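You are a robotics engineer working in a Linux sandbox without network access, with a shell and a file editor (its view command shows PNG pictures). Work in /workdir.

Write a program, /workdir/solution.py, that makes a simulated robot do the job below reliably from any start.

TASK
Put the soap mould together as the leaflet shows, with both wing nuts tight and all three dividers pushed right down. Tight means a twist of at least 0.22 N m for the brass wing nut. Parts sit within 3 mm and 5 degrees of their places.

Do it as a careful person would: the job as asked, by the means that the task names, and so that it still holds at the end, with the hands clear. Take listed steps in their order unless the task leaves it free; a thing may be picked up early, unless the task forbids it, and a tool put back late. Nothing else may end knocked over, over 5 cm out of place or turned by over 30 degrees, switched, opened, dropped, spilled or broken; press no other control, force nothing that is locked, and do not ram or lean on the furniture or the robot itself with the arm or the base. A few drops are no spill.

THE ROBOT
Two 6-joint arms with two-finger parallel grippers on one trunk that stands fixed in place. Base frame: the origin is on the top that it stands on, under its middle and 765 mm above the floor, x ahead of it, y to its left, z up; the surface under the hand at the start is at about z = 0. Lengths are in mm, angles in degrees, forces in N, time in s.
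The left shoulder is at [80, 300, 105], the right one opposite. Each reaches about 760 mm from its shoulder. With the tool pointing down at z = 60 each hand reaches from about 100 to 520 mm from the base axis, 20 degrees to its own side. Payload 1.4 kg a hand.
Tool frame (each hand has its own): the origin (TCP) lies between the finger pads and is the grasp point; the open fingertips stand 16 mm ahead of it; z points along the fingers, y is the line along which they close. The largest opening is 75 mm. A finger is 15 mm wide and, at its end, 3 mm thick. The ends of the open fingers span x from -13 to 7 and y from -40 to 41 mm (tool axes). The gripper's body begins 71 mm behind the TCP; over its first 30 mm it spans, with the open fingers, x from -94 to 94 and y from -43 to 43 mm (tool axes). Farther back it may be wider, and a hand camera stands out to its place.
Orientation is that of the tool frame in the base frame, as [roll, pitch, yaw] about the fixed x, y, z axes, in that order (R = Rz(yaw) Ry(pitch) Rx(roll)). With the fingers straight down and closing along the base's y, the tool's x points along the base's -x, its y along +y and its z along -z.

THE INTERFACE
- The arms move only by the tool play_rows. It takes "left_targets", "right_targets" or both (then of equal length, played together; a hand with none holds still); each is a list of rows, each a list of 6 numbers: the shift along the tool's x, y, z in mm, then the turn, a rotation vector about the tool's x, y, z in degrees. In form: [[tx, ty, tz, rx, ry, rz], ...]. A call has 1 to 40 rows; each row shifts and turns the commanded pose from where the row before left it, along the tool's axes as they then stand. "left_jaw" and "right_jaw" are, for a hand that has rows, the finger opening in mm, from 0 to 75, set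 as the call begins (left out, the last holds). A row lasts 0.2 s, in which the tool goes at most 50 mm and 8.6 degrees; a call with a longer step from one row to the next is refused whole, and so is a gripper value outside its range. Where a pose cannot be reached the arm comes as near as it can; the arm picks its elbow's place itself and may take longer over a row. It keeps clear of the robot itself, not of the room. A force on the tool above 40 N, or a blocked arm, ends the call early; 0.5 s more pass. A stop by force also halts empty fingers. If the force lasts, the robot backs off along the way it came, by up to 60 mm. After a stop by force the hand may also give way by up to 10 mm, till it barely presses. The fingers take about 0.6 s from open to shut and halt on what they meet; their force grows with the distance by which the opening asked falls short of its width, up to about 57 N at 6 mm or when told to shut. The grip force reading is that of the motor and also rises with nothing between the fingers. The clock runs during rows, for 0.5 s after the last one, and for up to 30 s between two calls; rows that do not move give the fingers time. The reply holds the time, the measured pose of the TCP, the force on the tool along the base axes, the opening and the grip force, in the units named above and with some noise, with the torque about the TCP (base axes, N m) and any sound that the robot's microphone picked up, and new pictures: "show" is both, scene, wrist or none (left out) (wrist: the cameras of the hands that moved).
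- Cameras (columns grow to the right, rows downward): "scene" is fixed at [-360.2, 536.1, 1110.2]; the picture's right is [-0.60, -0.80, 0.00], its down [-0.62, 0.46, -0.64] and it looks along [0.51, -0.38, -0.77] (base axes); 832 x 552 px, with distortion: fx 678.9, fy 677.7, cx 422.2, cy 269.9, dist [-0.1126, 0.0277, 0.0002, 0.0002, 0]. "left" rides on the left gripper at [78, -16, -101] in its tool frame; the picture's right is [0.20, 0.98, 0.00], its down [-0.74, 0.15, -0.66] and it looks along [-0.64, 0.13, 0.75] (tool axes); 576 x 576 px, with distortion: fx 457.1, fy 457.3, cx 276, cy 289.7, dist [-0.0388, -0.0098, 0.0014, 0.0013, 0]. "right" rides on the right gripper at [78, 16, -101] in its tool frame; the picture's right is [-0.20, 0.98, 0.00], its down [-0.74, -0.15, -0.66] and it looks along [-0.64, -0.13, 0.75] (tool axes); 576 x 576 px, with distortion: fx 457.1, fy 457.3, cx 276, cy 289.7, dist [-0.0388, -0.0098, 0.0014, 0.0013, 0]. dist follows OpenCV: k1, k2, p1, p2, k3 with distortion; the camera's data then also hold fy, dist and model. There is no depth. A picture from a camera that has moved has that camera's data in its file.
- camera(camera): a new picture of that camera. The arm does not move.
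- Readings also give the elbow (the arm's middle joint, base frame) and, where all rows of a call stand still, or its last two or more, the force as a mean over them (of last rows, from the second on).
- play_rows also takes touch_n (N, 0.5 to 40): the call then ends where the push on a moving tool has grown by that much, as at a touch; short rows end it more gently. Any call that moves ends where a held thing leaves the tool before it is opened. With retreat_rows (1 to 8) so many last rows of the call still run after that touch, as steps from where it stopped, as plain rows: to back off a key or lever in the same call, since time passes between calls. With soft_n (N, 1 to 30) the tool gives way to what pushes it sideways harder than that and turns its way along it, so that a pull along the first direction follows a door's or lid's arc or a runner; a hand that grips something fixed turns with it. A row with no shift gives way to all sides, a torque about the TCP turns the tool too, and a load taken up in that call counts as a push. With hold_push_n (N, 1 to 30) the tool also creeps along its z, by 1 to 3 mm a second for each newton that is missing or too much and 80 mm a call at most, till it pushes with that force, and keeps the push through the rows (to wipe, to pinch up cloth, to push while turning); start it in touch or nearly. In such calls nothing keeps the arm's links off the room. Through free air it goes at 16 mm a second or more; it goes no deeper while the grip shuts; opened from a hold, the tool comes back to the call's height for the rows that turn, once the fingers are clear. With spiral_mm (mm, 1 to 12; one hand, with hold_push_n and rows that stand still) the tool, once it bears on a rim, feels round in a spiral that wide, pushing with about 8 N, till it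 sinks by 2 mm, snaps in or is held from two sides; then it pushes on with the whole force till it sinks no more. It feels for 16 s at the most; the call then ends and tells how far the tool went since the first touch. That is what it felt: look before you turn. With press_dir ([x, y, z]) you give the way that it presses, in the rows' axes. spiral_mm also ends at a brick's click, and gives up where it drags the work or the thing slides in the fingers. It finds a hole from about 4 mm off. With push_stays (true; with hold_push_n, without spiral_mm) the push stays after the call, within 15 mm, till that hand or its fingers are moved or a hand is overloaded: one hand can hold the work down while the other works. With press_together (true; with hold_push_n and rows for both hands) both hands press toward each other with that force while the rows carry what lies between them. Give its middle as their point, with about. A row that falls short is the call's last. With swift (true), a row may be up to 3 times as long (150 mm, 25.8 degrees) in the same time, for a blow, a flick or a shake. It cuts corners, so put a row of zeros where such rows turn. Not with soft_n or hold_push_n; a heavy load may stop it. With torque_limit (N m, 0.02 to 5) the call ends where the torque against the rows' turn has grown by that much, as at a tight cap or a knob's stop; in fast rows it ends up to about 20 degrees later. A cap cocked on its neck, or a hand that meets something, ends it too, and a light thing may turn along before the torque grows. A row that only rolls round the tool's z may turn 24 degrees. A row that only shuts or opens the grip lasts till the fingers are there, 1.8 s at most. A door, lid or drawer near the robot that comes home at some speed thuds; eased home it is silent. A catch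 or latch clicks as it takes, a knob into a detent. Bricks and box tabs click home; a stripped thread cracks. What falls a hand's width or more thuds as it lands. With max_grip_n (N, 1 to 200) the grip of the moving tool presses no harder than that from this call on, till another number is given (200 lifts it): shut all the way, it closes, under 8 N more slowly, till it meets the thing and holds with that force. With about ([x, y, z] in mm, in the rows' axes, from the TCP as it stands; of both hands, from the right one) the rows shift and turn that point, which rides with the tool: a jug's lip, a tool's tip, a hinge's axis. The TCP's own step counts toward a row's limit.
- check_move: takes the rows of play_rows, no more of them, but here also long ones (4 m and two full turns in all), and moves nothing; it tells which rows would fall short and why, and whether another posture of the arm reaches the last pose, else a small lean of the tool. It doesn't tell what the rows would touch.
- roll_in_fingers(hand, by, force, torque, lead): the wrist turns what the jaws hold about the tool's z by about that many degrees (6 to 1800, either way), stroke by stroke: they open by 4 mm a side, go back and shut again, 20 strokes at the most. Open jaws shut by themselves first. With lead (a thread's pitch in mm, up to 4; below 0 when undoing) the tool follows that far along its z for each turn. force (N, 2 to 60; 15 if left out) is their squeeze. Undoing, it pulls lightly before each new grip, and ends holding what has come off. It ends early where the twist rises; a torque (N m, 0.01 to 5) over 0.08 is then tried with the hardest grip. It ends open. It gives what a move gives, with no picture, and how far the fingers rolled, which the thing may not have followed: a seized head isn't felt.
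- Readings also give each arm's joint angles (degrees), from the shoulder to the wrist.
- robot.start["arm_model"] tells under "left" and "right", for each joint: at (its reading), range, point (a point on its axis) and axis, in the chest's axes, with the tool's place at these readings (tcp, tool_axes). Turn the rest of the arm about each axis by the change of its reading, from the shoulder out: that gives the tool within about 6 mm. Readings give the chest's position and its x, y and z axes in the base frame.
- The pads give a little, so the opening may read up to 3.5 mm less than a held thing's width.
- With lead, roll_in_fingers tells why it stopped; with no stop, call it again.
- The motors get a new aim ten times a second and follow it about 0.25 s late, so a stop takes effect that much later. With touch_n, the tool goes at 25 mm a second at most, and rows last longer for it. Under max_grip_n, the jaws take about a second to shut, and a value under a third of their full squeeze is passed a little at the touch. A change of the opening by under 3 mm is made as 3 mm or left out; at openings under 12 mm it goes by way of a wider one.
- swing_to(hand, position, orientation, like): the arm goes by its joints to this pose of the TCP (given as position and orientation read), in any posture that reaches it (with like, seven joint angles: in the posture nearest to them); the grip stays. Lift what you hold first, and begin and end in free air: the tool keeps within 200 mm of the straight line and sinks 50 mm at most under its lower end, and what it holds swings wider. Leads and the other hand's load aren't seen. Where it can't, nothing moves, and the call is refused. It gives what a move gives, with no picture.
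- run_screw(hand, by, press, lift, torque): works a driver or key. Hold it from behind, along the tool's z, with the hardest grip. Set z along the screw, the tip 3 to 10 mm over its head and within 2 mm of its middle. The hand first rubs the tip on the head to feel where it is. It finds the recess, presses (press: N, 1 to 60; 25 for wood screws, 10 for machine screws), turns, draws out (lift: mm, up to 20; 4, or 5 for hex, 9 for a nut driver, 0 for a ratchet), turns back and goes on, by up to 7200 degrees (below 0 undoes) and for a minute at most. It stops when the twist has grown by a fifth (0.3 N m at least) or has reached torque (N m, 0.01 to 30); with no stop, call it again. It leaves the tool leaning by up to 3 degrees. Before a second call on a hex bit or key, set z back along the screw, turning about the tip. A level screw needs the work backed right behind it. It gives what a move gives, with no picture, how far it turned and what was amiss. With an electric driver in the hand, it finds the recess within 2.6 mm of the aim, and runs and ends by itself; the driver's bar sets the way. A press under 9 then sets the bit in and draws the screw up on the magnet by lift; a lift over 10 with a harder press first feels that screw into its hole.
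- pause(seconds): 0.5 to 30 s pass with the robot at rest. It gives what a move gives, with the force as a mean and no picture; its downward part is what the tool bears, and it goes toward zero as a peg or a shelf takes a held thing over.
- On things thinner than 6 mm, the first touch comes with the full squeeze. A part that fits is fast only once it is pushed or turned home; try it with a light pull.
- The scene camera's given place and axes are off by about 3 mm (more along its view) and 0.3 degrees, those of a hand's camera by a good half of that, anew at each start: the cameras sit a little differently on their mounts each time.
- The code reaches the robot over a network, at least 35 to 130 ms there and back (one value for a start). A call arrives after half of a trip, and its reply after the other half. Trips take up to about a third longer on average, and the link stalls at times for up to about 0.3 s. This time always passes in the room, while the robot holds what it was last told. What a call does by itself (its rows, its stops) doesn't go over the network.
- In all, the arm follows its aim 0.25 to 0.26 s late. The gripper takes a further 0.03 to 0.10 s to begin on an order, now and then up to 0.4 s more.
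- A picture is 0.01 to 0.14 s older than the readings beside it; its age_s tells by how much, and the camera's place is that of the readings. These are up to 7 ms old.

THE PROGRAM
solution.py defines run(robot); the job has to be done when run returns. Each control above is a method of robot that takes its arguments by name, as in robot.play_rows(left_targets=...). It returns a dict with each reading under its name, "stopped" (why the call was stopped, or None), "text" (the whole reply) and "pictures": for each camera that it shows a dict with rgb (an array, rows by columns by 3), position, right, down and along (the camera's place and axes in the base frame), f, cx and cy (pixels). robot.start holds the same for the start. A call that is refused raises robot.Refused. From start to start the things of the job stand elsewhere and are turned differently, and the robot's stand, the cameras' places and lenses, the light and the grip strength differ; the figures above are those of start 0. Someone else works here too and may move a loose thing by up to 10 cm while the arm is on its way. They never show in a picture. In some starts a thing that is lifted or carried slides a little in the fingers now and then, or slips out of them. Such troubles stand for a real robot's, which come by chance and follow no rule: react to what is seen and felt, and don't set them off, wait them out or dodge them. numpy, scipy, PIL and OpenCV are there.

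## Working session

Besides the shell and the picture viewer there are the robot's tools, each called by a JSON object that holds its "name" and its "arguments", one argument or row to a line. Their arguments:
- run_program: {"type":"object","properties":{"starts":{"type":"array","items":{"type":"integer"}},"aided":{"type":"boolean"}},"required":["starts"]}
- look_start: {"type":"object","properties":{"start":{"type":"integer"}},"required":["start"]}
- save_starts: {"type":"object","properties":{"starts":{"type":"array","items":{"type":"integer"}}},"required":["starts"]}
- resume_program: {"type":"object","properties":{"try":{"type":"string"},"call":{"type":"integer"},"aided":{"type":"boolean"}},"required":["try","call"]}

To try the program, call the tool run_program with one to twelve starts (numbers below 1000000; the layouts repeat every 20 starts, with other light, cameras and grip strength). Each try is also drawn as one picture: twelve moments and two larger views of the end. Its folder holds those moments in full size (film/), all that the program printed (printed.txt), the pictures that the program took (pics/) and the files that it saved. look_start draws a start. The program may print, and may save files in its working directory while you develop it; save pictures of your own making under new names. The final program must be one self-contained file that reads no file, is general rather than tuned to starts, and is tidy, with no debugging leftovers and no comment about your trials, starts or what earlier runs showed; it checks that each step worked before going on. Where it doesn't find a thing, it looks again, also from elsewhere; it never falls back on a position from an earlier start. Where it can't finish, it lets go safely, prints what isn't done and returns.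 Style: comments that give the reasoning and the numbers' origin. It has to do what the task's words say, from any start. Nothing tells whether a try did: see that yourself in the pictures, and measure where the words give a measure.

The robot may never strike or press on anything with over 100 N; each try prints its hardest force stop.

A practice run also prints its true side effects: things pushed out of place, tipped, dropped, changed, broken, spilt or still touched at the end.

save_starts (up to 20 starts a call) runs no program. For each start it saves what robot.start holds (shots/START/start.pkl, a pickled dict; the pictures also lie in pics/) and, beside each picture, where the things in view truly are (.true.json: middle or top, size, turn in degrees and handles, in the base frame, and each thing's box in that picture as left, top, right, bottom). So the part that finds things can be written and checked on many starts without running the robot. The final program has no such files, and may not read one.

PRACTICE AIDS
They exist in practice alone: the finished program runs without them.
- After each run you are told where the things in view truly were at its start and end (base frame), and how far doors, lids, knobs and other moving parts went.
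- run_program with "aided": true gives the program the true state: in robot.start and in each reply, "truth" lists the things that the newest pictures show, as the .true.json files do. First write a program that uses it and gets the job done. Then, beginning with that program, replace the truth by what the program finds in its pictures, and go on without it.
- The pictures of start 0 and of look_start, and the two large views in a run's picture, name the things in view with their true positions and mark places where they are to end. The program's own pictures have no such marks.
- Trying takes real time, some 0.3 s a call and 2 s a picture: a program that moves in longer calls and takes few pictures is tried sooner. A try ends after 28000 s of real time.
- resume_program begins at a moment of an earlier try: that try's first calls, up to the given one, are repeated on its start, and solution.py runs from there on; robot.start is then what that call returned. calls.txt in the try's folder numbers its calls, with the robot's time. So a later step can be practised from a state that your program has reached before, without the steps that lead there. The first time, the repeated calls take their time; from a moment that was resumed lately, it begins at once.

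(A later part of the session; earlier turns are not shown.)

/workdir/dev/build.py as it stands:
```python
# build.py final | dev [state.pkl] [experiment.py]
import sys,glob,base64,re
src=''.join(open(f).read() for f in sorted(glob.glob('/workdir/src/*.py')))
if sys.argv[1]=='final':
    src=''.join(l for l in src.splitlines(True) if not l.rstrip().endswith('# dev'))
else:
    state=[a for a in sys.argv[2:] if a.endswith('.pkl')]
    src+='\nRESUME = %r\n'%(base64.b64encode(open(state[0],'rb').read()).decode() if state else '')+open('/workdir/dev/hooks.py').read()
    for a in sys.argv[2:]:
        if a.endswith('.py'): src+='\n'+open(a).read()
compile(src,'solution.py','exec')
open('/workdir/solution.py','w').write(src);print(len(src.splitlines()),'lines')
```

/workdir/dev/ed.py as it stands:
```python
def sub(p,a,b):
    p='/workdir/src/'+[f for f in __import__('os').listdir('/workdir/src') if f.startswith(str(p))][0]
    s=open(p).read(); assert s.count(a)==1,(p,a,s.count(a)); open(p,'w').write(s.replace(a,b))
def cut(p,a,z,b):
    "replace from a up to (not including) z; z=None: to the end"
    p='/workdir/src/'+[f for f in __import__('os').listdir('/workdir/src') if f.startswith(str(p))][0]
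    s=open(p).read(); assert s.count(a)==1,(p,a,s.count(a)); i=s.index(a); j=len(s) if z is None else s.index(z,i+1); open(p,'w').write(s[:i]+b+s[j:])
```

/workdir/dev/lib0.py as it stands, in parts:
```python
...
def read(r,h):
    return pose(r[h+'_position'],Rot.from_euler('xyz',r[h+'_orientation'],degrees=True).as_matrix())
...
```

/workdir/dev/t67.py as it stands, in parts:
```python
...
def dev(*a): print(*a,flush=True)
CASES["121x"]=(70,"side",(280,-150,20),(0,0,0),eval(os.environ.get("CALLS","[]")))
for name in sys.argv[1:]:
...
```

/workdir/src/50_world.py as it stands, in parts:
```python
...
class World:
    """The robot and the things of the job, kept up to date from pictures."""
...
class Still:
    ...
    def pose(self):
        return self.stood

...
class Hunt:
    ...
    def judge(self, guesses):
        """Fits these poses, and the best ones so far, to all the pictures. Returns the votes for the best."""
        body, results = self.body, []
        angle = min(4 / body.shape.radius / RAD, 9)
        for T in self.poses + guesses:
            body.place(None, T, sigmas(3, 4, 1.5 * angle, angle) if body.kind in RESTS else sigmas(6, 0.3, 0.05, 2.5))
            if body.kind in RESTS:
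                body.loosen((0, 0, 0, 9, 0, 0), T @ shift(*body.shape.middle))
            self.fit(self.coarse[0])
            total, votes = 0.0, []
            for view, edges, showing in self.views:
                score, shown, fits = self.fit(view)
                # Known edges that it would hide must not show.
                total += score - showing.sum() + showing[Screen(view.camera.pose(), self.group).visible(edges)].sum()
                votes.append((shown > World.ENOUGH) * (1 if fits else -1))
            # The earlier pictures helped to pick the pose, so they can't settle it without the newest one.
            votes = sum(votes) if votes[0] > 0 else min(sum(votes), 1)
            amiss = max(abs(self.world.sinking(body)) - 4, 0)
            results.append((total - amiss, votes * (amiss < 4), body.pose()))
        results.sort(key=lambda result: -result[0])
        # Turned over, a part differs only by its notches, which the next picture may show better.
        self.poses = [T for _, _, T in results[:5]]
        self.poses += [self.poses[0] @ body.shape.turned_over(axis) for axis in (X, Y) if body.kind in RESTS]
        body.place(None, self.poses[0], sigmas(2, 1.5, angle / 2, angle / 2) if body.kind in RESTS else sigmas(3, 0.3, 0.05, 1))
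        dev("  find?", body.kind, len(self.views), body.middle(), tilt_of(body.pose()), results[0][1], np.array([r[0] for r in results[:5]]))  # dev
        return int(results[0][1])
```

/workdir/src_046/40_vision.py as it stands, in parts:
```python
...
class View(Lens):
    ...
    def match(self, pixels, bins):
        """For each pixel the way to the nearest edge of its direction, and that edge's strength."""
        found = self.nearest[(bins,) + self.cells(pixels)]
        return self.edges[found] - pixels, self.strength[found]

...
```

```bash
cd /workdir && python3 - <<'EOF'
import glob,re,pickle,collections
import numpy as np
N={'side':'soap mould side','end':'soap mould end','long':'long soap','short':'short soap','nut':'nut','base':'base'}
S=collections.defaultdict(list)
for f in sorted(glob.glob('/workdir/runs/04[0-5]_*/log.txt')):
    L=open(f).read().split('\n'); last=None
    for l in L:
        if 'find?' in l: last=l
        elif re.match(r'\d+ \d+s found',l) and last:
            kind=l.split()[3]; tot=float(re.findall(r'\[([^\]]*)\]',last)[-1].split()[0]); S[kind].append(tot)
            if tot<14: print(f.split('/')[-2],l[:60],tot)
for k,v in S.items(): print(k,len(v),np.sort(v)[:14].round())
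EOF
```

```text
041_start41 644 912s found nut [127.4 -312.9 7.8] 116.14 12.3
041_start41 662 936s found nut [125.5 -315.4 7.3] 116.41 11.6
041_start41 675 946s found nut [126.3 -314.3 7.5] 117.59 12.1
041_start41 681 955s found nut [126.1 -312.0 7.4] 117.32 10.7
041_start41 687 964s found nut [126.5 -310.9 8.0] 112.68 13.6
041_start41 693 972s found nut [125.7 -313.8 7.1] 116.75 10.1
041_start41 706 982s found nut [127.4 -308.9 7.5] 117.62 12.1
041_start41 712 991s found nut [126.1 -312.2 7.6] 117.35 11.3
041_start41 718 999s found nut [126.3 -309.7 8.5] 110.43 12.1
041_start41 724 1007s found nut [128.4 -306.0 10.5] 114.20 10.5
041_start41 741 1031s found nut [128.4 -314.2 7.9] 116.56 13.0
041_start41 759 1056s found nut [126.1 -311.4 8.7] 116.38 9.8
041_start41 776 1081s found nut [127.6 -318.8 6.0] 116.38 12.4
041_start41 794 1107s found nut [126.1 -312.6 8.3] 114.71 11.0
045_start118 46 54s found nut [159.7 -107.1 7.8] 127.80 12.4
045_start121 163 474s found side [159.9 -10.4 19.1] 110.36 -2.6
045_start121 307 1055s found side [380.8 -88.0 9.1] 89.15 6.5
045_start121 485 1688s found side [412.4 -90.1 3.4] 83.25 4.9
045_start121 554 1945s found side [189.7 -83.5 7.8] 87.93 -1.4
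end 36 [42. 49. 58. 60. 60. 61. 64. 66. 66. 67. 70. 70. 70. 72.]
nut 224 [10. 10. 10. 11. 11. 11. 12. 12. 12. 12. 12. 12. 12. 13.]
right 1 [157.]
side 12 [ -3.  -1.   5.   6.  35.  40.  52.  54.  54.  55.  64. 115.]
short 3 [18. 24. 42.]
base 1 [168.]
long 5 [ 89.  90.  90.  96. 116.]
```

```bash
cd /workdir && python3 - <<'EOF'
exec(open('dev/ed.py').read())
sub(50,'''            # The earlier pictures helped to pick the pose, so they can't settle it without the newest one.
            votes = sum(votes) if votes[0] > 0 else min(sum(votes), 1)
''','''            # Bare fits don't settle it, and nor do the earlier pictures alone, for they helped to pick the pose.
            votes = sum(votes) if total > World.ENOUGH and votes[0] > 0 else min(sum(votes), 1)
''')
EOF
python3 dev/build.py dev; sed -i 's/(70,"side",(280,-150,20)/(70,"side",(160,-10,20)/' dev/t67.py; (CALLS=[182,186,190,216] python3 dev/t67.py 121x 2>&1 | grep -v "  see" > /tmp/a1.txt &); sleep 3; CALLS=[194,198,202,206,209] python3 dev/t67.py 121x | grep -v "  see"; cat /tmp/a1.txt; cat dev/x45.py
```

```text
3129 lines
121x (0, 0, 0)
  find? side 1 [112.7   43.16  17.1 ] 69.0190997067295 -1 [1.77 1.11 1.05 0.98 0.75]
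  votes -1 13s
  find? side 2 [197.04  67.73  31.29] 179.39234072114016 0 [2.   2.   1.72 0.44 0.04]
  find? side 2 [214.91  12.56  27.68] 144.70653865607923 0 [6.04 3.08 2.19 2.18 2.09]
  votes 0 25s
  find? side 3 [81.22 46.05 23.72] 141.9294695661886 -1 [ 1.96 -1.01 -1.34 -1.47 -3.2 ]
  find? side 3 [80.87 46.1  23.82] 141.9899498410864 -1 [ 1.89  1.29 -0.67 -0.93 -2.35]
  votes -1 28s
  find? side 4 [215.55  97.26  38.6 ] 143.5314153622138 1 [10.94  4.51  1.45  1.19  0.44]
  votes 1 14s
  find? side 5 [125.05  -9.22  17.3 ] 69.57254473217834 -1 [-1.97 -2.22 -2.76 -6.15 -7.44]
  find? side 5 [106.43 -67.46  27.53] 138.73435322844048 -2 [ 8.7   1.58  1.46  0.49 -0.95]
  votes -2 31s
  sinking -1.6268508954227983 [106.74 -66.1   28.24]
  cost 19.710443759120963 12 False
121x (0, 0, 0)
  find? side 1 [114.48 -17.73  16.77] 75.73026596836192 1 [8.11 6.69 6.42 4.81 4.5 ]
  votes 1 12s
  find? side 2 [114.54 -18.52  16.41] 97.43801594208614 0 [4.63 4.51 2.59 2.5  2.46]
  find? side 2 [117.9  -18.46   9.05] 95.37075169631473 -2 [-0.52 -0.89 -1.4  -1.67 -1.68]
  votes -2 25s
  find? side 3 [117.75 -18.3    9.71] 95.09438812195788 -1 [5.49 5.09 3.97 3.49 3.39]
  find? side 3 [117.74 -18.31   9.77] 95.03270048846635 -1 [5.4  5.01 3.97 3.67 3.43]
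  votes -1 31s
  find? side 4 [142.19 -16.77   5.66] 89.8870916681233 4 [10.77  8.87  6.38  5.29  5.1 ]
  votes 4 15s
  sinking 7.217605058970854 [142.19 -16.77   5.66]
  cost 18.616057240164153 60 False
# chaos: lets sides and dividers fall once, at a random point of their first carry
_move = Arm.move
_C = {}
def _chaos(self, aims, jaw=None, **o):
    if 'rng' not in _C:
        _C['rng'] = r = np.random.default_rng(int(self.robot.start['pictures']['scene']['rgb'].sum()) + SEED)
        _C['todo'] = [k for k, p in KINDS if r.random() < p]; dev('CHAOS', _C['todo'])
    if self.load and self.load.kind in _C['todo'] and traceback.extract_stack(limit=2)[0].name == 'travel':
        _C['todo'].remove(self.load.kind); k = max(1, int(len(aims) * _C['rng'].uniform(0.05, 0.9)))
        _move(self, aims[:k], jaw, **o)
        self.robot.play_rows(**{self.name + '_targets': [[0] * 6], self.name + '_jaw': self.limb.opening + 8})
        self.robot.play_rows(**{self.name + '_targets': [[0] * 6], self.name + '_jaw': 0})
        dev('TROUBLE', 'the DROP', self.load.kind, k, len(aims))
        return _move(self, [self.aim])
    return _move(self, aims, jaw, **o)
Arm.move = _chaos
SEED, KINDS = 0, (('end', .6), ('short', .35), ('nut', .25), ('side', .3), ('long', .3))
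```

```bash
cd /workdir && python3 - <<'EOF'
exec(open('dev/ed.py').read())
sub(50,'''            # Bare fits don't settle it, and nor do the earlier pictures alone, for they helped to pick the pose.
            votes = sum(votes) if total > World.ENOUGH and votes[0] > 0 else min(sum(votes), 1)
''','''            # The earlier pictures helped to pick the pose, so they can't settle it without the newest one.
            # Nor can bare fits: the wood's grain alone scores up to a tenth of the radius, the body itself a third or more.
            votes = sum(votes) if votes[0] > 0 and total > body.shape.radius / 5 else min(sum(votes), 1)
''')
EOF
grep -n "PATIENCE" dev/*.py | grep -v final_; sed -i 's/1750/2300/' dev/hooks.py dev/build.py; python3 dev/build.py dev; (OPENBLAS_NUM_THREADS=1 timeout 500 python3 dev/fake.py 14 drop end 55 150 2>&1 | tail -2 > /tmp/a1.txt &) ;  OPENBLAS_NUM_THREADS=1 timeout 500 python3 dev/fake.py 18 2>&1 | tail -2; sleep 8; cat /tmp/a1.txt; grep -n "Hunt\|torque" dev/fake.py
```

```text
dev/hooks.py:94:Job.PATIENCE = 1750
3130 lines
The mould is together.
18 calls 633 open []  Lsi12 Lsi12 Ren30 Ren30 Len30 Lnu45 Rnu45 Lnu45 Llo4 Rsh4 Rsh4 29s
The mould is together.
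14 calls 660 open []  Lsi12 Lsi12 Ren30 Ren30 Ren56 Len30 Rnu45 Lnu45 Llo4 Rsh4 Lsh4 Rsh4 33s
20:            if 'torque_limit' in kw: R.turned+=1
21:            s.r[h+'_wrist_torque']=[0,0,0.5 if R.turned%5==0 else 0]
22:            if 'torque_limit' in kw and R.turned%5 in (0,4): s.r['stopped']='torque'
38:Hunt.add=_add
```

```bash
cd /workdir && ls && ls src && cat dev/x45.py && wc -l src/*.py && diff -r src src_046 | head -300
```

```text
dev
pics
runs
shots
solution.py
src
src_018
src_022
src_029
src_037
src_040
src_042
src_043
src_044
src_045
src_046
start0
v
00_head.py
10_geometry.py
20_kinematics.py
30_shapes.py
40_vision.py
50_world.py
60_arm.py
70_grasps.py
80_job.py
# chaos: lets sides and dividers fall once, at a random point of their first carry
_move = Arm.move
_C = {}
def _chaos(self, aims, jaw=None, **o):
    if 'rng' not in _C:
        _C['rng'] = r = np.random.default_rng(int(self.robot.start['pictures']['scene']['rgb'].sum()) + SEED)
        _C['todo'] = [k for k, p in KINDS if r.random() < p]; dev('CHAOS', _C['todo'])
    if self.load and self.load.kind in _C['todo'] and traceback.extract_stack(limit=2)[0].name == 'travel':
        _C['todo'].remove(self.load.kind); k = max(1, int(len(aims) * _C['rng'].uniform(0.05, 0.9)))
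        _move(self, aims[:k], jaw, **o)
        self.robot.play_rows(**{self.name + '_targets': [[0] * 6], self.name + '_jaw': self.limb.opening + 8})
        self.robot.play_rows(**{self.name + '_targets': [[0] * 6], self.name + '_jaw': 0})
        dev('TROUBLE', 'the DROP', self.load.kind, k, len(aims))
        return _move(self, [self.aim])
    return _move(self, aims, jaw, **o)
Arm.move = _chaos
SEED, KINDS = 0, (('end', .6), ('short', .35), ('nut', .25), ('side', .3), ('long', .3))
     8 src/00_head.py
   103 src/10_geometry.py
    62 src/20_kinematics.py
   231 src/30_shapes.py
   422 src/40_vision.py
   401 src/50_world.py
   439 src/60_arm.py
   515 src/70_grasps.py
   853 src/80_job.py
  3034 total
diff -r src/10_geometry.py src_046/10_geometry.py
9,10d8
< from numpy.lib.stride_tricks import sliding_window_view
< from scipy.ndimage import minimum_filter
diff -r src/30_shapes.py src_046/30_shapes.py
190d189
< PLATES = ("side", "end", "long", "short")
diff -r src/50_world.py src_046/50_world.py
196,204c196
<         self.coarse, self.views, self.poses = [], [], []
< 
<     def distinct(self, poses, spacing, count):
<         """The first poses that differ from each other by that many mm."""
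<         corners, chosen = self.body.shape.corners[::5], []
<         while len(poses) and len(chosen) < count:
<             chosen.append(poses[0])
<             poses = poses[norm(apply(poses, corners) - apply(poses[0], corners), axis=-1).max(1) > spacing]
<         return chosen
---
>         self.views, self.poses = [], []
224c216,221
<         return self.distinct(shift(*places[order % len(places)].T) @ turns[order // len(places)], spacing, count)
---
>         poses, chosen = shift(*places[order % len(places)].T) @ turns[order // len(places)], []
>         corners = self.body.shape.corners[::5]
>         while len(poses) and len(chosen) < count:
>             chosen.append(poses[0])
>             poses = poses[norm(apply(poses, corners) - apply(poses[0], corners), axis=-1).max(1) > spacing]
>         return chosen
240d236
<         # Seen aslant, a glossy face mirrors the table; so very good edges make up for a wrong colour.
242c238
<                 share + min(colour + 0.2, 0) > World.FITS + 0.05)
---
>                 share > World.FITS + 0.05 and colour > -0.2)
297,342d292
<     def lodgings(self, near):
<         """Poses in which a plate may have lodged on the known things, however askew: one stack for each turn about z.
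< 
<         They are those from which no small tip lets its centre sink by more than 1 mm.
<         """
<         shape, offsets = self.body.shape, np.arange(-108, 109, 6)
<         centre = shape.skin.mean(0)
<         points = np.vstack([shape.points[::3], shape.skin[::2]]) - centre
<         reach = int(norm(points, axis=1).max()) + 1
<         span = np.arange(offsets[0] - reach, offsets[-1] + reach + 1)
<         ground = Terrain(self.others).under(near[:2] + np.stack(np.meshgrid(span, span, indexing="ij"), -1), 2)
<         # For each x and y from the plate's centre: the ground's height there, with the centre at each of the offsets.
<         ground = sliding_window_view(ground, (np.ptp(offsets) + 1,) * 2)[..., ::6, ::6]
<         # Its ends may be up to 72 mm over or under its centre, which is about the mould's height.
<         pitches = np.arange(-6, 7) * min(12 / shape.corners[:, 0].max() / RAD, 15)
<         tips = turn(Y, pitches)[:, None] @ turn(X, np.arange(0, 360, 15.0))
<         for yaw in np.arange(0, 360 if self.body.kind == "end" else 180, 8 / shape.radius / RAD):
<             turns = turn(Z, yaw) @ tips
<             x, y, z = np.moveaxis(apply(turns, points).astype(np.float32), -1, 0)
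<             rows, columns = np.rint([x, y]).astype(int) + reach
<             heights = np.array([(ground[i, j] - k[..., None, None]).max(1) for i, j, k in zip(rows, columns, z)])
<             lowest = minimum_filter(heights, (3, 3, 1, 1), mode=("nearest", "wrap", "nearest", "nearest"))
<             pitch, roll, i, j = np.nonzero(heights <= lowest + 1)
<             yield shift(near[0] + offsets[i], near[1] + offsets[j], heights[pitch, roll, i, j]) @ turns[pitch, roll] @ shift(*-centre)
< 
<     def likeness(self, view, poses, count):
<         """A quick score for many poses of a plate, from that many of its edge points and from its colour."""
<         shape = self.body.shape
<         some = np.linspace(0, len(shape.points) - 1, count).astype(int)
<         edges, skin = shape.points[some], shape.skin[:count // 3]
<         poses = (inverse(view.camera.pose()) @ poses).astype(np.float32)
<         eyes = inverse(poses)[:, :3, 3]
<         facing = np.any([eyes @ normals.T > (normals * edges).sum(1) for normals in shape.normals[some].swapaxes(0, 1)], 0)
<         points, ahead, skin = (apply(poses, p.astype(np.float32)) for p in (edges, edges + shape.tangents[some], skin))
<         pixels = view.project(points)
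<         found = agreement(*view.match(pixels, bin_of(view.project(ahead) - pixels)), 2.0) - CHANCE
<         return (facing * view.shows(pixels, points[..., 2]) * found).mean(1) + 0.5 * view.colour_match(skin, shape.colours[0]).mean(1)
< 
<     def lodged_guesses(self, near):
<         """The most promising lodgings. There are about a million, too many for one picture to tell apart."""
<         def best(poses, count, share):
<             scores = sum(self.likeness(view, poses, count) for view in self.coarse[:3])
<             return poses[np.argsort(-scores)[:int(share * len(poses))]]
< 
<         return self.distinct(best(np.concatenate([best(poses, 36, 0.02) for poses in self.lodgings(near)]), 150, 1), 12, 12)
< 
365a316
>         body, results = self.body, []
367c318
<         self.coarse.insert(0, self.frozen(name, picture, 1.0 if name == "scene" else 0.6 if self.body.kind == "nut" else 0.36)[0])
---
>         coarse = self.frozen(name, picture, 1.0 if name == "scene" else 0.6 if body.kind == "nut" else 0.36)[0]
369,377d319
<         votes = self.judge(self.seated_guesses(near) + self.resting_guesses(self.coarse[0], near))
<         if votes < 1 and len(self.views) > 1 and self.body.kind in PLATES:
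<             # These guesses are picked to suit all the pictures, so it takes a further one to bear them out.
<             votes = min(self.judge(self.lodged_guesses(near)), 1)
<         return votes
< 
<     def judge(self, guesses):
<         """Fits these poses, and the best ones so far, to all the pictures. Returns the votes for the best."""
<         body, results = self.body, []
379c321
<         for T in self.poses + guesses:
---
>         for T in self.poses + self.seated_guesses(near) + self.resting_guesses(coarse, near):
383,384c325,326
<             self.fit(self.coarse[0])
<             total, votes = 0.0, []
---
>             self.fit(coarse)
>             total, votes = 0.0, 0
389,392c331
<                 votes.append((shown > World.ENOUGH) * (1 if fits else -1))
<             # The earlier pictures helped to pick the pose, so they can't settle it without the newest one.
<             # Nor can bare fits: the wood's grain alone scores up to a tenth of the radius, the body itself a third or more.
<             votes = sum(votes) if votes[0] > 0 and total > body.shape.radius / 5 else min(sum(votes), 1)
---
>                 votes += (shown > World.ENOUGH) * (1 if fits else -1)
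400c339
<         dev("  find?", body.kind, len(self.views), body.middle(), tilt_of(body.pose()), results[0][1], np.array([r[0] for r in results[:5]]))  # dev
---
>         dev("  find?", body.kind, near, body.middle(), tilt_of(body.pose()), results[0][1], np.array([r[0] for r in results[:5]]))  # dev
diff -r src/80_job.py src_046/80_job.py
56c56
<     TIGHT = 0.44        # N m as read: twice what is asked, for the joints' friction and the noise may each add 0.1
---
>     TIGHT = 0.34        # N m as read: the 0.22 asked for, and up to 0.1 that is only the joints' friction
95c95
<             room = sliding_window_view(room, 40).min(1)
---
>             room = np.lib.stride_tricks.sliding_window_view(room, 40).min(1)
183c183
<         # Readings scatter by some 0.04 N m, so two in a row have to agree. The twist grows by 0.1 N m in 15 degrees.
---
>         # Readings scatter by some 0.03 N m, so two in a row have to agree. The twist grows by 0.1 N m in 15 degrees.
195,196c195,196
<         # 12 half turns bring it down, and the thread may take two more to catch. The arc may run out in tightening.
<         tight = any(self.stroke(look=number % 2 == 1) and any(self.tighten() for _ in range(3)) for number in range(22))
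---
>         # 12 half turns bring it down, and the thread may take two more to catch. The arc may run out once in tightening.
>         tight = any(self.stroke(look=number % 2 == 1) and (self.tighten() or self.tighten()) for number in range(22))
```

```bash
cd /workdir && python3 dev/build.py dev dev/x45.py && python3 -c "import ast;ast.parse(open('solution.py').read());print('ok')" && tail -5 solution.py && cat dev/sm.sh && cat dev/t64.py
```

```text
3148 lines
ok
        dev('TROUBLE', 'the DROP', self.load.kind, k, len(aims))
        return _move(self, [self.aim])
    return _move(self, aims, jaw, **o)
Arm.move = _chaos
SEED, KINDS = 0, (('end', .6), ('short', .35), ('nut', .25), ('side', .3), ('long', .3))
# sm.sh RUNPREFIX: one line of events per try
for d in $(ls -d /workdir/runs/$1_start* | sort -t_ -k2.6 -n); do echo -n "${d##*_start}: "; python3 - $d <<'PY'
import sys,re
o=[]
for l in open(sys.argv[1]+'/log.txt'):
    w=l.split()
    if len(w)<3: continue
    if w[2]=='carry': o.append(' '+w[4][0].upper()+w[3][:2]+str(round(float(w[5]))))
    elif w[2]=='gripped' and o[-1:] and 'nu' in ''.join(o[-3:]): o.append('w%.0f/%.0f'%(float(w[9]),float(w[11])))
    elif w[2]=='held': o.append('' if w[4]=='True' else '>' if w[5]=='True' else '_')
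    elif w[2]=='seated': o.append('.'+(w[-1] if w[-1]!='0' else ''))
    elif w[2]=='tight': o.append('T'+w[3][2:])
    elif w[2]=='measured': o.append('P' if w[5]=='True' else 'p')
    elif w[2]=='squared': o.append('Q')
    elif w[2]=='push': o.append(' PUSH@'+w[0])
    elif w[2]=='TROUBLE': o.append(' [%s %s]'%(w[0],' '.join(w[4:10])))
    elif w[2]=='KEY' and 'leant' in l or w[2]=='STOPPED' and 'torque' not in l: o.append(' {%s %s}'%(w[0],l[l.find(':')+1:].strip()[:50]))
    elif w[2]=='MOVED': o.append(' (%s moved %s)'%(w[0],l.split('[')[0].split()[-1]))
    elif 'Traceback' in l: o.append(' CRASH')
    elif w[2]=='END': o.append(' %s %s'%(w[1],w[4]))
print(''.join(o)[:900])
PY
done
import glob,re,cv2
import numpy as np
rows=[]
for f in sorted(glob.glob('/workdir/runs/04[0-5]_*/log.txt')):
    L=open(f).read().split('\n'); tw=[]
    for l in L:
        if '  twist' in l:
            v=l.split('twist')[1].replace('[',' ').replace(']',' ').split(); tw.append([float(x) for x in v])
        elif ' tight ' in l:
            if tw: rows.append(np.array(tw))
            tw=[]
im=np.full((600,1000,3),255,np.uint8); r=np.random.default_rng(0)
for t in (0.1,0.2,0.3,0.4,0.5): cv2.line(im,(0,int(600-t*1000)),(1000,int(600-t*1000)),(200,200,200)); cv2.putText(im,str(t),(0,int(600-t*1000)),0,.5,(0,0,0))
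for a in range(0,100,10): cv2.putText(im,str(-a),(950-a*10,590),0,.5,(0,0,0))
A=[]
for w in rows:
    x=w[:,0]-w[-1,0]; P=np.c_[950-x*10,600-w[:,1]*1000].astype(np.int32); cv2.polylines(im,[P],False,tuple(map(int,r.integers(0,220,3))),1,cv2.LINE_AA); A+=list(zip(x,w[:,1]))
A=np.array(A)
for lo in range(0,90,5):
    v=A[(A[:,0]>=lo)&(A[:,0]<lo+5),1]
    if len(v): print(lo,len(v),v.mean().round(3),v.std().round(3))
cv2.imwrite('/workdir/v/a.png',im)
print(np.percentile([w[0,0]-w[-1,0] for w in rows],[0,10,25,50,75,90,100]))
np.set_printoptions(suppress=True,precision=2); print(rows[3]); print(rows[12])
```

{"name": "run_program", "arguments": {
  "starts": [104,123,86,82,115,117,121,136],
  "aided": true
}}

```text
start 104: the program ran to its end; ended at 1144 s after 756 calls; force stops 0; side effects: none; picture: runs/047_start104/film.png
truly, at the start (base frame, mm): soap mould base middle [307.0, 28.0, 46.0], turned -94.0 degrees; soap mould side middle [364.0, 375.0, 38.0], turned -4.0 degrees; soap mould end middle [359.0, -195.0, 36.0], turned -94.0 degrees; short soap divider middle [249.0, -327.0, 42.0], turned -4.0 degrees; soap mould side middle [358.0, 305.0, 38.0], turned -4.0 degrees; soap mould end middle [354.0, -265.0, 36.0], turned -94.0 degrees; short soap divider middle [373.0, -336.0, 42.0], turned -4.0 degrees; long soap divider middle [353.0, 235.0, 42.0], turned -4.0 degrees; brass wing nut middle [211.0, -150.0, 17.0], turned -59.0 degrees; brass wing nut middle [197.0, -288.0, 17.0], turned -171.0 degrees; left soap mould parts board middle [358.0, 305.0, 12.0], turned -94.0 degrees; right soap mould parts board middle [315.0, -253.0, 12.0], turned -94.0 degrees; soap mould leaflet middle [576.0, 7.0, 133.0], turned -93.0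 degrees; plain gauze panel middle [431.0, -246.0, -305.0], turned -94.0 degrees; plain gauze panel middle [351.0, -240.0, -305.0], turned -94.0 degrees
truly, at the end (base frame, mm): soap mould base middle [324.0, 14.0, 46.0], turned -98.0 degrees; soap mould side middle [374.0, 6.0, 46.0], turned -98.0 degrees; soap mould end middle [340.0, 124.0, 48.0], turned 82.0 degrees; short soap divider middle [320.0, -18.0, 54.0], turned 172.0 degrees; soap mould side middle [274.0, 21.0, 46.0], turned -98.0 degrees; soap mould end middle [308.0, -98.0, 48.0], turned -98.0 degrees; short soap divider middle [328.0, 43.0, 54.0], turned -8.0 degrees; long soap divider middle [324.0, 13.0, 54.0], turned -98.0 degrees; brass wing nut middle [342.0, 135.0, 87.0], turned -51.0 degrees; brass wing nut middle [307.0, -107.0, 87.0], turned -30.0 degrees; left soap mould parts board middle [358.0, 305.0, 12.0], turned -94.0 degrees; right soap mould parts board middle [315.0, -254.0, 12.0], turned -94.0 degrees; soap mould leaflet middle [576.0, 7.0, 133.0], turned -93.0 degrees
The mould is together.

start 123: the program ran to its end; ended at 1851 s after 851 calls; force stops 5, the hardest at 58 N; side effects: none; picture: runs/047_start123/film.png
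truly, at the start (base frame, mm): soap mould base middle [266.0, 25.0, 46.0], turned -90.0 degrees; soap mould side middle [302.0, 372.0, 38.0], turned 1.0 degrees; soap mould end middle [335.0, -170.0, 36.0], turned -85.0 degrees; short soap divider middle [224.0, -333.0, 42.0], turned 0.0 degrees; soap mould side middle [304.0, 302.0, 38.0], turned 1.0 degrees; soap mould end middle [324.0, -264.0, 36.0], turned -90.0 degrees; short soap divider middle [349.0, -334.0, 42.0], turned 0.0 degrees; long soap divider middle [305.0, 232.0, 42.0], turned 1.0 degrees; brass wing nut middle [178.0, -157.0, 17.0], turned 118.0 degrees; brass wing nut middle [209.0, -283.0, 17.0], turned -95.0 degrees; left soap mould parts board middle [303.0, 302.0, 12.0], turned -89.0 degrees; right soap mould parts board middle [285.0, -255.0, 12.0], turned -90.0 degrees; soap mould leaflet middle [549.0, 27.0, 133.0], turned -88.0 degrees
truly, at the end (base frame, mm): soap mould base middle [266.0, 25.0, 46.0], turned -90.0 degrees; soap mould side middle [191.0, 104.0, 26.0], turned -55.0 degrees; soap mould end middle [119.0, -76.0, 28.0], turned 1.0 degrees; short soap divider middle [224.0, -333.0, 42.0], turned 0.0 degrees; soap mould side middle [406.0, 317.0, 25.0], turned 8.0 degrees; soap mould end middle [315.0, -109.0, 44.0], turned -130.0 degrees; short soap divider middle [349.0, -334.0, 42.0], turned 0.0 degrees; long soap divider middle [305.0, 232.0, 42.0], turned 1.0 degrees; brass wing nut middle [178.0, -159.0, 17.0], turned 118.0 degrees; brass wing nut middle [210.0, -281.0, 17.0], turned -95.0 degrees; left soap mould parts board middle [303.0, 302.0, 12.0], turned -89.0 degrees; right soap mould parts board middle [284.0, -255.0, 12.0], turned -90.0 degrees;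 soap mould leaflet middle [549.0, 27.0, 133.0], turned -88.0 degrees
Giving up: the side can't be fitted.
Not done: side 1, side 2, end 1, end 2, nut 1, nut 2, long 1, short 2, short 1.

start 86: the program ran to its end; ended at 1073 s after 747 calls; force stops 1, the hardest at 43 N; side effects: none; picture: runs/047_start86/film.png
truly, at the start (base frame, mm): soap mould base middle [251.0, 83.0, 46.0], turned -83.0 degrees; soap mould side middle [261.0, 432.0, 38.0], turned 2.0 degrees; soap mould end middle [319.0, -135.0, 36.0], turned -88.0 degrees; short soap divider middle [224.0, -278.0, 42.0], turned 2.0 degrees; soap mould side middle [263.0, 362.0, 38.0], turned 2.0 degrees; soap mould end middle [322.0, -205.0, 36.0], turned -88.0 degrees; short soap divider middle [349.0, -274.0, 42.0], turned 2.0 degrees; long soap divider middle [266.0, 292.0, 42.0], turned 2.0 degrees; brass wing nut middle [151.0, -113.0, 16.0], turned 103.0 degrees; brass wing nut middle [203.0, -198.0, 17.0], turned -62.0 degrees; left soap mould parts board middle [263.0, 362.0, 12.0], turned -88.0 degrees; right soap mould parts board middle [281.0, -198.0, 12.0], turned -88.0 degrees; soap mould leaflet middle [512.0, 90.0, 133.0], turned -87.0 degrees; nativity scene ground middle [257.0, 407.0, -209.0], turned 2.0 degrees
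truly, at the end (base frame, mm): soap mould base middle [256.0, 83.0, 46.0], turned -84.0 degrees; soap mould side middle [306.0, 87.0, 46.0], turned -84.0 degrees; soap mould end middle [267.0, -29.0, 48.0], turned -84.0 degrees; short soap divider middle [259.0, 51.0, 54.0], turned -174.0 degrees; soap mould side middle [205.0, 77.0, 46.0], turned -84.0 degrees; soap mould end middle [244.0, 194.0, 48.0], turned 96.0 degrees; short soap divider middle [252.0, 113.0, 54.0], turned 6.0 degrees; long soap divider middle [255.0, 82.0, 54.0], turned -84.0 degrees; brass wing nut middle [243.0, 204.0, 87.0], turned -156.0 degrees; brass wing nut middle [268.0, -39.0, 87.0], turned -147.0 degrees; left soap mould parts board middle [263.0, 362.0, 12.0], turned -88.0 degrees; right soap mould parts board middle [281.0, -198.0, 12.0], turned -88.0 degrees; soap mould leaflet middle [512.0, 90.0, 133.0], turned -87.0 degrees
The mould is together.

start 82: the program ran to its end; ended at 1675 s after 1081 calls; force stops 0; side effects: none; picture: runs/047_start82/film.png
truly, at the start (base frame, mm): soap mould base middle [308.0, 56.0, 46.0], turned -90.0 degrees; soap mould side middle [336.0, 406.0, 38.0], turned 0.0 degrees; soap mould end middle [373.0, -152.0, 36.0], turned -87.0 degrees; short soap divider middle [282.0, -297.0, 42.0], turned 3.0 degrees; soap mould side middle [336.0, 336.0, 38.0], turned 0.0 degrees; soap mould end middle [378.0, -222.0, 36.0], turned -87.0 degrees; short soap divider middle [407.0, -290.0, 42.0], turned 3.0 degrees; long soap divider middle [337.0, 266.0, 42.0], turned 0.0 degrees; brass wing nut middle [212.0, -254.0, 17.0], turned -36.0 degrees; left soap mould parts board middle [336.0, 336.0, 12.0], turned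 -90.0 degrees; right soap mould parts board middle [337.0, -216.0, 12.0], turned -87.0 degrees; soap mould leaflet middle [578.0, 57.0, 133.0], turned -89.0 degrees
truly, at the end (base frame, mm): soap mould base middle [309.0, 56.0, 46.0], turned -90.0 degrees; soap mould side middle [389.0, 56.0, 26.0], turned -90.0 degrees; soap mould end middle [373.0, -152.0, 36.0], turned -87.0 degrees; short soap divider middle [282.0, -297.0, 42.0], turned 3.0 degrees; soap mould side middle [110.0, 62.0, 16.0], turned -15.0 degrees; soap mould end middle [154.0, -89.0, 30.0], turned -161.0 degrees; short soap divider middle [407.0, -290.0, 42.0], turned 3.0 degrees; long soap divider middle [337.0, 266.0, 42.0], turned 0.0 degrees; brass wing nut middle [238.0, -157.0, 20.0], turned -87.0 degrees; brass wing nut middle [214.0, -255.0, 17.0], turned -36.0 degrees; left soap mould parts board middle [336.0, 336.0, 12.0], turned -90.0 degrees; right soap mould parts board middle [337.0, -216.0, 12.0], turned -87.0 degrees; soap mould leaflet middle [578.0, 57.0, 133.0], turned -89.0 degrees
Giving up: the side can't be fitted.
Not done: side 1, side 2, end 1, end 2, nut 1, nut 2, long 1, short 2, short 1.

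start 115: the program ran to its end; ended at 1009 s after 712 calls; force stops 1, the hardest at 42 N; side effects: none; picture: runs/047_start115/film.png
truly, at the start (base frame, mm): soap mould base middle [295.0, 93.0, 46.0], turned -95.0 degrees; soap mould side middle [386.0, 433.0, 38.0], turned -7.0 degrees; soap mould end middle [345.0, -132.0, 36.0], turned -95.0 degrees; short soap divider middle [233.0, -262.0, 42.0], turned -5.0 degrees; soap mould side middle [378.0, 363.0, 38.0], turned -7.0 degrees; soap mould end middle [338.0, -201.0, 36.0], turned -95.0 degrees; short soap divider middle [357.0, -273.0, 42.0], turned -5.0 degrees; long soap divider middle [370.0, 294.0, 42.0], turned -7.0 degrees; brass wing nut middle [201.0, -92.0, 17.0], turned -153.0 degrees; brass wing nut middle [221.0, -197.0, 17.0], turned 15.0 degrees; left soap mould parts board middle [378.0, 363.0, 12.0], turned -97.0 degrees; right soap mould parts board middle [299.0, -189.0, 12.0], turned -95.0 degrees; soap mould leaflet middle [584.0, 57.0, 133.0], turned -96.0 degrees
truly, at the end (base frame, mm): soap mould base middle [301.0, 91.0, 46.0], turned -94.0 degrees; soap mould side middle [352.0, 87.0, 46.0], turned -94.0 degrees; soap mould end middle [294.0, -21.0, 48.0], turned -94.0 degrees; short soap divider middle [299.0, 60.0, 54.0], turned 177.0 degrees; soap mould side middle [250.0, 94.0, 46.0], turned -94.0 degrees; soap mould end middle [308.0, 203.0, 48.0], turned 86.0 degrees; short soap divider middle [302.0, 121.0, 54.0], turned -4.0 degrees; long soap divider middle [301.0, 90.0, 54.0], turned -94.0 degrees; brass wing nut middle [309.0, 213.0, 87.0], turned -122.0 degrees; brass wing nut middle [292.0, -30.0, 87.0], turned -27.0 degrees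; left soap mould parts board middle [378.0, 363.0, 12.0], turned -97.0 degrees; right soap mould parts board middle [299.0, -189.0, 12.0], turned -95.0 degrees; soap mould leaflet middle [584.0, 57.0, 133.0], turned -96.0 degrees
The mould is together.

start 117: the program ran to its end; ended at 974 s after 652 calls; force stops 0; side effects: none; picture: runs/047_start117/film.png
truly, at the start (base frame, mm): soap mould base middle [295.0, 23.0, 46.0], turned -84.0 degrees; soap mould side middle [295.0, 369.0, 38.0], turned 5.0 degrees; soap mould end middle [386.0, -188.0, 36.0], turned -84.0 degrees; short soap divider middle [300.0, -336.0, 42.0], turned 6.0 degrees; soap mould side middle [302.0, 299.0, 38.0], turned 5.0 degrees; soap mould end middle [392.0, -257.0, 36.0], turned -84.0 degrees; short soap divider middle [424.0, -324.0, 42.0], turned 6.0 degrees; long soap divider middle [308.0, 230.0, 42.0], turned 5.0 degrees; brass wing nut middle [203.0, -169.0, 17.0], turned -62.0 degrees; brass wing nut middle [244.0, -237.0, 17.0], turned -55.0 degrees; right soap mould parts board middle [352.0, -253.0, 12.0], turned -84.0 degrees; left soap mould parts board middle [301.0, 299.0, 12.0], turned -85.0 degrees; soap mould leaflet middle [567.0, 43.0, 133.0], turned -83.0 degrees
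truly, at the end (base frame, mm): soap mould base middle [296.0, 23.0, 46.0], turned -86.0 degrees; soap mould side middle [246.0, 18.0, 46.0], turned -85.0 degrees; soap mould end middle [306.0, -90.0, 48.0], turned -86.0 degrees; short soap divider middle [293.0, 52.0, 54.0], turned 5.0 degrees; soap mould side middle [347.0, 26.0, 46.0], turned -85.0 degrees; soap mould end middle [287.0, 134.0, 48.0], turned 94.0 degrees; short soap divider middle [299.0, -9.0, 54.0], turned 5.0 degrees; long soap divider middle [296.0, 22.0, 54.0], turned -85.0 degrees; brass wing nut middle [287.0, 144.0, 87.0], turned -169.0 degrees; brass wing nut middle [306.0, -99.0, 87.0], turned 101.0 degrees; left soap mould parts board middle [301.0, 299.0, 12.0], turned -85.0 degrees; right soap mould parts board middle [352.0, -253.0, 12.0], turned -84.0 degrees; soap mould leaflet middle [567.0, 43.0, 133.0], turned -83.0 degrees
The mould is together.

start 121: the program ran to its end; ended at 1037 s after 683 calls; force stops 1, the hardest at 41 N; side effects: none; picture: runs/047_start121/film.png
truly, at the start (base frame, mm): soap mould base middle [318.0, 54.0, 46.0], turned -90.0 degrees; soap mould side middle [357.0, 398.0, 38.0], turned -1.0 degrees; soap mould end middle [387.0, -165.0, 36.0], turned -90.0 degrees; short soap divider middle [286.0, -305.0, 42.0], turned 0.0 degrees; soap mould side middle [356.0, 328.0, 38.0], turned -1.0 degrees; soap mould end middle [387.0, -235.0, 36.0], turned -90.0 degrees; short soap divider middle [411.0, -305.0, 42.0], turned 0.0 degrees; long soap divider middle [356.0, 258.0, 42.0], turned -1.0 degrees; brass wing nut middle [226.0, -175.0, 17.0], turned -88.0 degrees; brass wing nut middle [218.0, -264.0, 17.0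], turned 167.0 degrees; left soap mould parts board middle [356.0, 328.0, 12.0], turned -91.0 degrees; right soap mould parts board middle [347.0, -227.0, 12.0], turned -90.0 degrees; soap mould leaflet middle [593.0, 45.0, 133.0], turned -90.0 degrees
truly, at the end (base frame, mm): soap mould base middle [330.0, 54.0, 46.0], turned -90.0 degrees; soap mould side middle [380.0, 53.0, 46.0], turned -90.0 degrees; soap mould end middle [329.0, 166.0, 48.0], turned 90.0 degrees; short soap divider middle [329.0, 22.0, 54.0], turned 0.0 degrees; soap mould side middle [278.0, 54.0, 46.0], turned -90.0 degrees; soap mould end middle [329.0, -59.0, 48.0], turned -90.0 degrees; short soap divider middle [329.0, 84.0, 54.0], turned 0.0 degrees; long soap divider middle [329.0, 53.0, 54.0], turned -90.0 degrees; brass wing nut middle [329.0, -68.0, 87.0], turned -53.0 degrees; brass wing nut middle [330.0, 176.0, 87.0], turned -152.0 degrees; left soap mould parts board middle [356.0, 328.0, 12.0], turned -91.0 degrees; right soap mould parts board middle [347.0, -226.0, 12.0], turned -90.0 degrees; soap mould leaflet middle [593.0, 45.0, 133.0], turned -90.0 degrees
The mould is together.

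start 136: the program ran to its end; ended at 987 s after 650 calls; force stops 1, the hardest at 42 N; side effects: none; picture: runs/047_start136/film.png
truly, at the start (base frame, mm): soap mould base middle [267.0, 91.0, 46.0], turned -90.0 degrees; soap mould side middle [319.0, 433.0, 38.0], turned 0.0 degrees; soap mould end middle [337.0, -126.0, 36.0], turned -90.0 degrees; short soap divider middle [237.0, -266.0, 42.0], turned 0.0 degrees; soap mould side middle [318.0, 363.0, 38.0], turned 0.0 degrees; soap mould end middle [337.0, -196.0, 36.0], turned -90.0 degrees; short soap divider middle [362.0, -266.0, 42.0], turned 0.0 degrees; long soap divider middle [318.0, 293.0, 42.0], turned 0.0 degrees; brass wing nut middle [191.0, -98.0, 17.0], turned -100.0 degrees; brass wing nut middle [224.0, -175.0, 17.0], turned -99.0 degrees; left soap mould parts board middle [318.0, 363.0, 12.0], turned -90.0 degrees; right soap mould parts board middle [297.0, -188.0, 12.0], turned -90.0 degrees; soap mould leaflet middle [556.0, 81.0, 133.0], turned -89.0 degrees
truly, at the end (base frame, mm): soap mould base middle [269.0, 92.0, 46.0], turned -91.0 degrees; soap mould side middle [218.0, 93.0, 46.0], turned -91.0 degrees; soap mould end middle [267.0, -21.0, 48.0], turned -91.0 degrees; short soap divider middle [268.0, 61.0, 54.0], turned 178.0 degrees; soap mould side middle [320.0, 90.0, 46.0], turned -91.0 degrees; soap mould end middle [271.0, 204.0, 48.0], turned 89.0 degrees; short soap divider middle [270.0, 122.0, 54.0], turned -1.0 degrees; long soap divider middle [269.0, 91.0, 54.0], turned -91.0 degrees; brass wing nut middle [266.0, -30.0, 87.0], turned -56.0 degrees; brass wing nut middle [272.0, 214.0, 87.0], turned -95.0 degrees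; left soap mould parts board middle [318.0, 364.0, 12.0], turned -90.0 degrees; right soap mould parts board middle [297.0, -188.0, 12.0], turned -90.0 degrees; soap mould leaflet middle [556.0, 81.0, 133.0], turned -89.0 degrees
The mould is together.
```

```bash
cd /workdir && bash dev/sm.sh 047 | sed -E 's/( \([0-9]+ moved [a-z]+\))+/ (m)/g' | cut -c1-700; sed -i 's#04\[0-5\]_\*#047_*#; s/^np.set_printoptions.*$//' dev/t64.py; python3 dev/t64.py; grep -il crack runs/047_*/*.txt
```

```text
82:  Lsi0. Lsi0. Ren1 (m) [138 DROP end 10 16] [139 end slipped from the fingers] 1675s 3453s
86:  Lsi0. Lsi0. Ren1 (m) [139 DROP end 9 13] [140 end slipped from the fingers] Ren10. Ren14_ Len2. Rnu24w44/24>w17/56.T02 Rnu25w10/31>w44/57.T02 Llo1. {598 the force on the tool passed its limit at 43 N (th}pP Rsh6.1 Rsh4.5PP 1073s 2831s
104:  Lsi0 (m) [69 DROP side 26 35] [70 side slipped from the fingers] Lsi19>. Lsi0. Ren1 (m) [205 DROP end 10 16] [206 end slipped from the fingers] Ren21 (m)> (m). Ren12_ Len0. Rnu17w44/32. (m)T02 Rnu24w10/2>w44/60.T02 Llo0 (m) [609 DROP long 19 24] [610 long slipped from the fingers]P Rsh5.2 Rsh3.2PP 1144s 2882s
115:  Lsi0. Lsi0. Ren1. Ren12_ Len0. Rnu8w44/34.T02 Rnu25w0/2 [353 nut holds the fingers 0.0 mm] Rnu25w0/2 [376 nut holds the fingers 0.0 mm] Rnu25w10/9>w44/60.T02 Llo0. {582 the force on the tool passed its limit at 42 N (th}P Rsh12.3 Rsh3.4PPP 1009s 2700s
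117:  Lsi0.2 Lsi0. Ren1. Ren3. Rnu22w44/12>w17/81.T02 Rnu24w10/2>w44/59.T02 Llo0.P Rsh5.2 Rsh3.PP 974s 2551s
121:  Lsi0. Lsi0. Ren1 (m) [140 DROP end 9 17] [141 end slipped from the fingers] Ren14.1 Ren10. Rnu7w44/43 {265 the held thing left the tool; the commanded pose i} [265 nut slipped from the fingers]T02 Lnu10 [399 right arm fell short] Lnu10w44/48.1T02 Llo0. {573 the force on the tool passed its limit at 41 N (th}P Rsh6.3 Rsh4.PP 1037s 2732s
123:  Lsi0. Lsi0. Ren1 (m) [163 DROP end 9 15] [164 end slipped from the fingers] Ren1 (m) {344 the force on the tool passed its limit at 56 N (th} [344 right arm was stopped: stopped in] {347 the force on the tool passed its limit at 58 N (th} [347 right arm was stopped: stopped in] {350 the force on the tool passed its limit at 57 N (th} [350 right arm was stopped: stopped in] {353 the force on the tool passed its limit at 53 N (th} [353 right arm was stopped: stopped in] {356 the force on the tool passed its limit at 56 N (th} [356 right arm was stopped: stopped in] (m) [406 end doesn't go in] (m) Lsi27> [615 right arm finds no free way]>> [657 right arm finds no free way]>> (m) [703 righ
136:  Lsi0. Lsi0. Ren1. Ren13_ Len1. Lnu8w44/32.T02 Rnu24w10/2>w44/52.T02 Llo0. {521 the force on the tool passed its limit at 42 N (th}pP Rsh12.1 Rsh5.PP 987s 2475s
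0 24 0.493 0.04
5 9 0.408 0.019
10 10 0.412 0.052
15 8 0.37 0.05
20 9 0.353 0.048
25 4 0.37 0.085
30 5 0.28 0.051
35 4 0.262 0.037
40 4 0.282 0.033
45 2 0.255 0.065
50 1 0.27 0.0
60 2 0.245 0.045
70 1 0.16 0.0
[-141.44   -136.217  -121.0325 -107.68     44.875    62.125    72.5   ]
```

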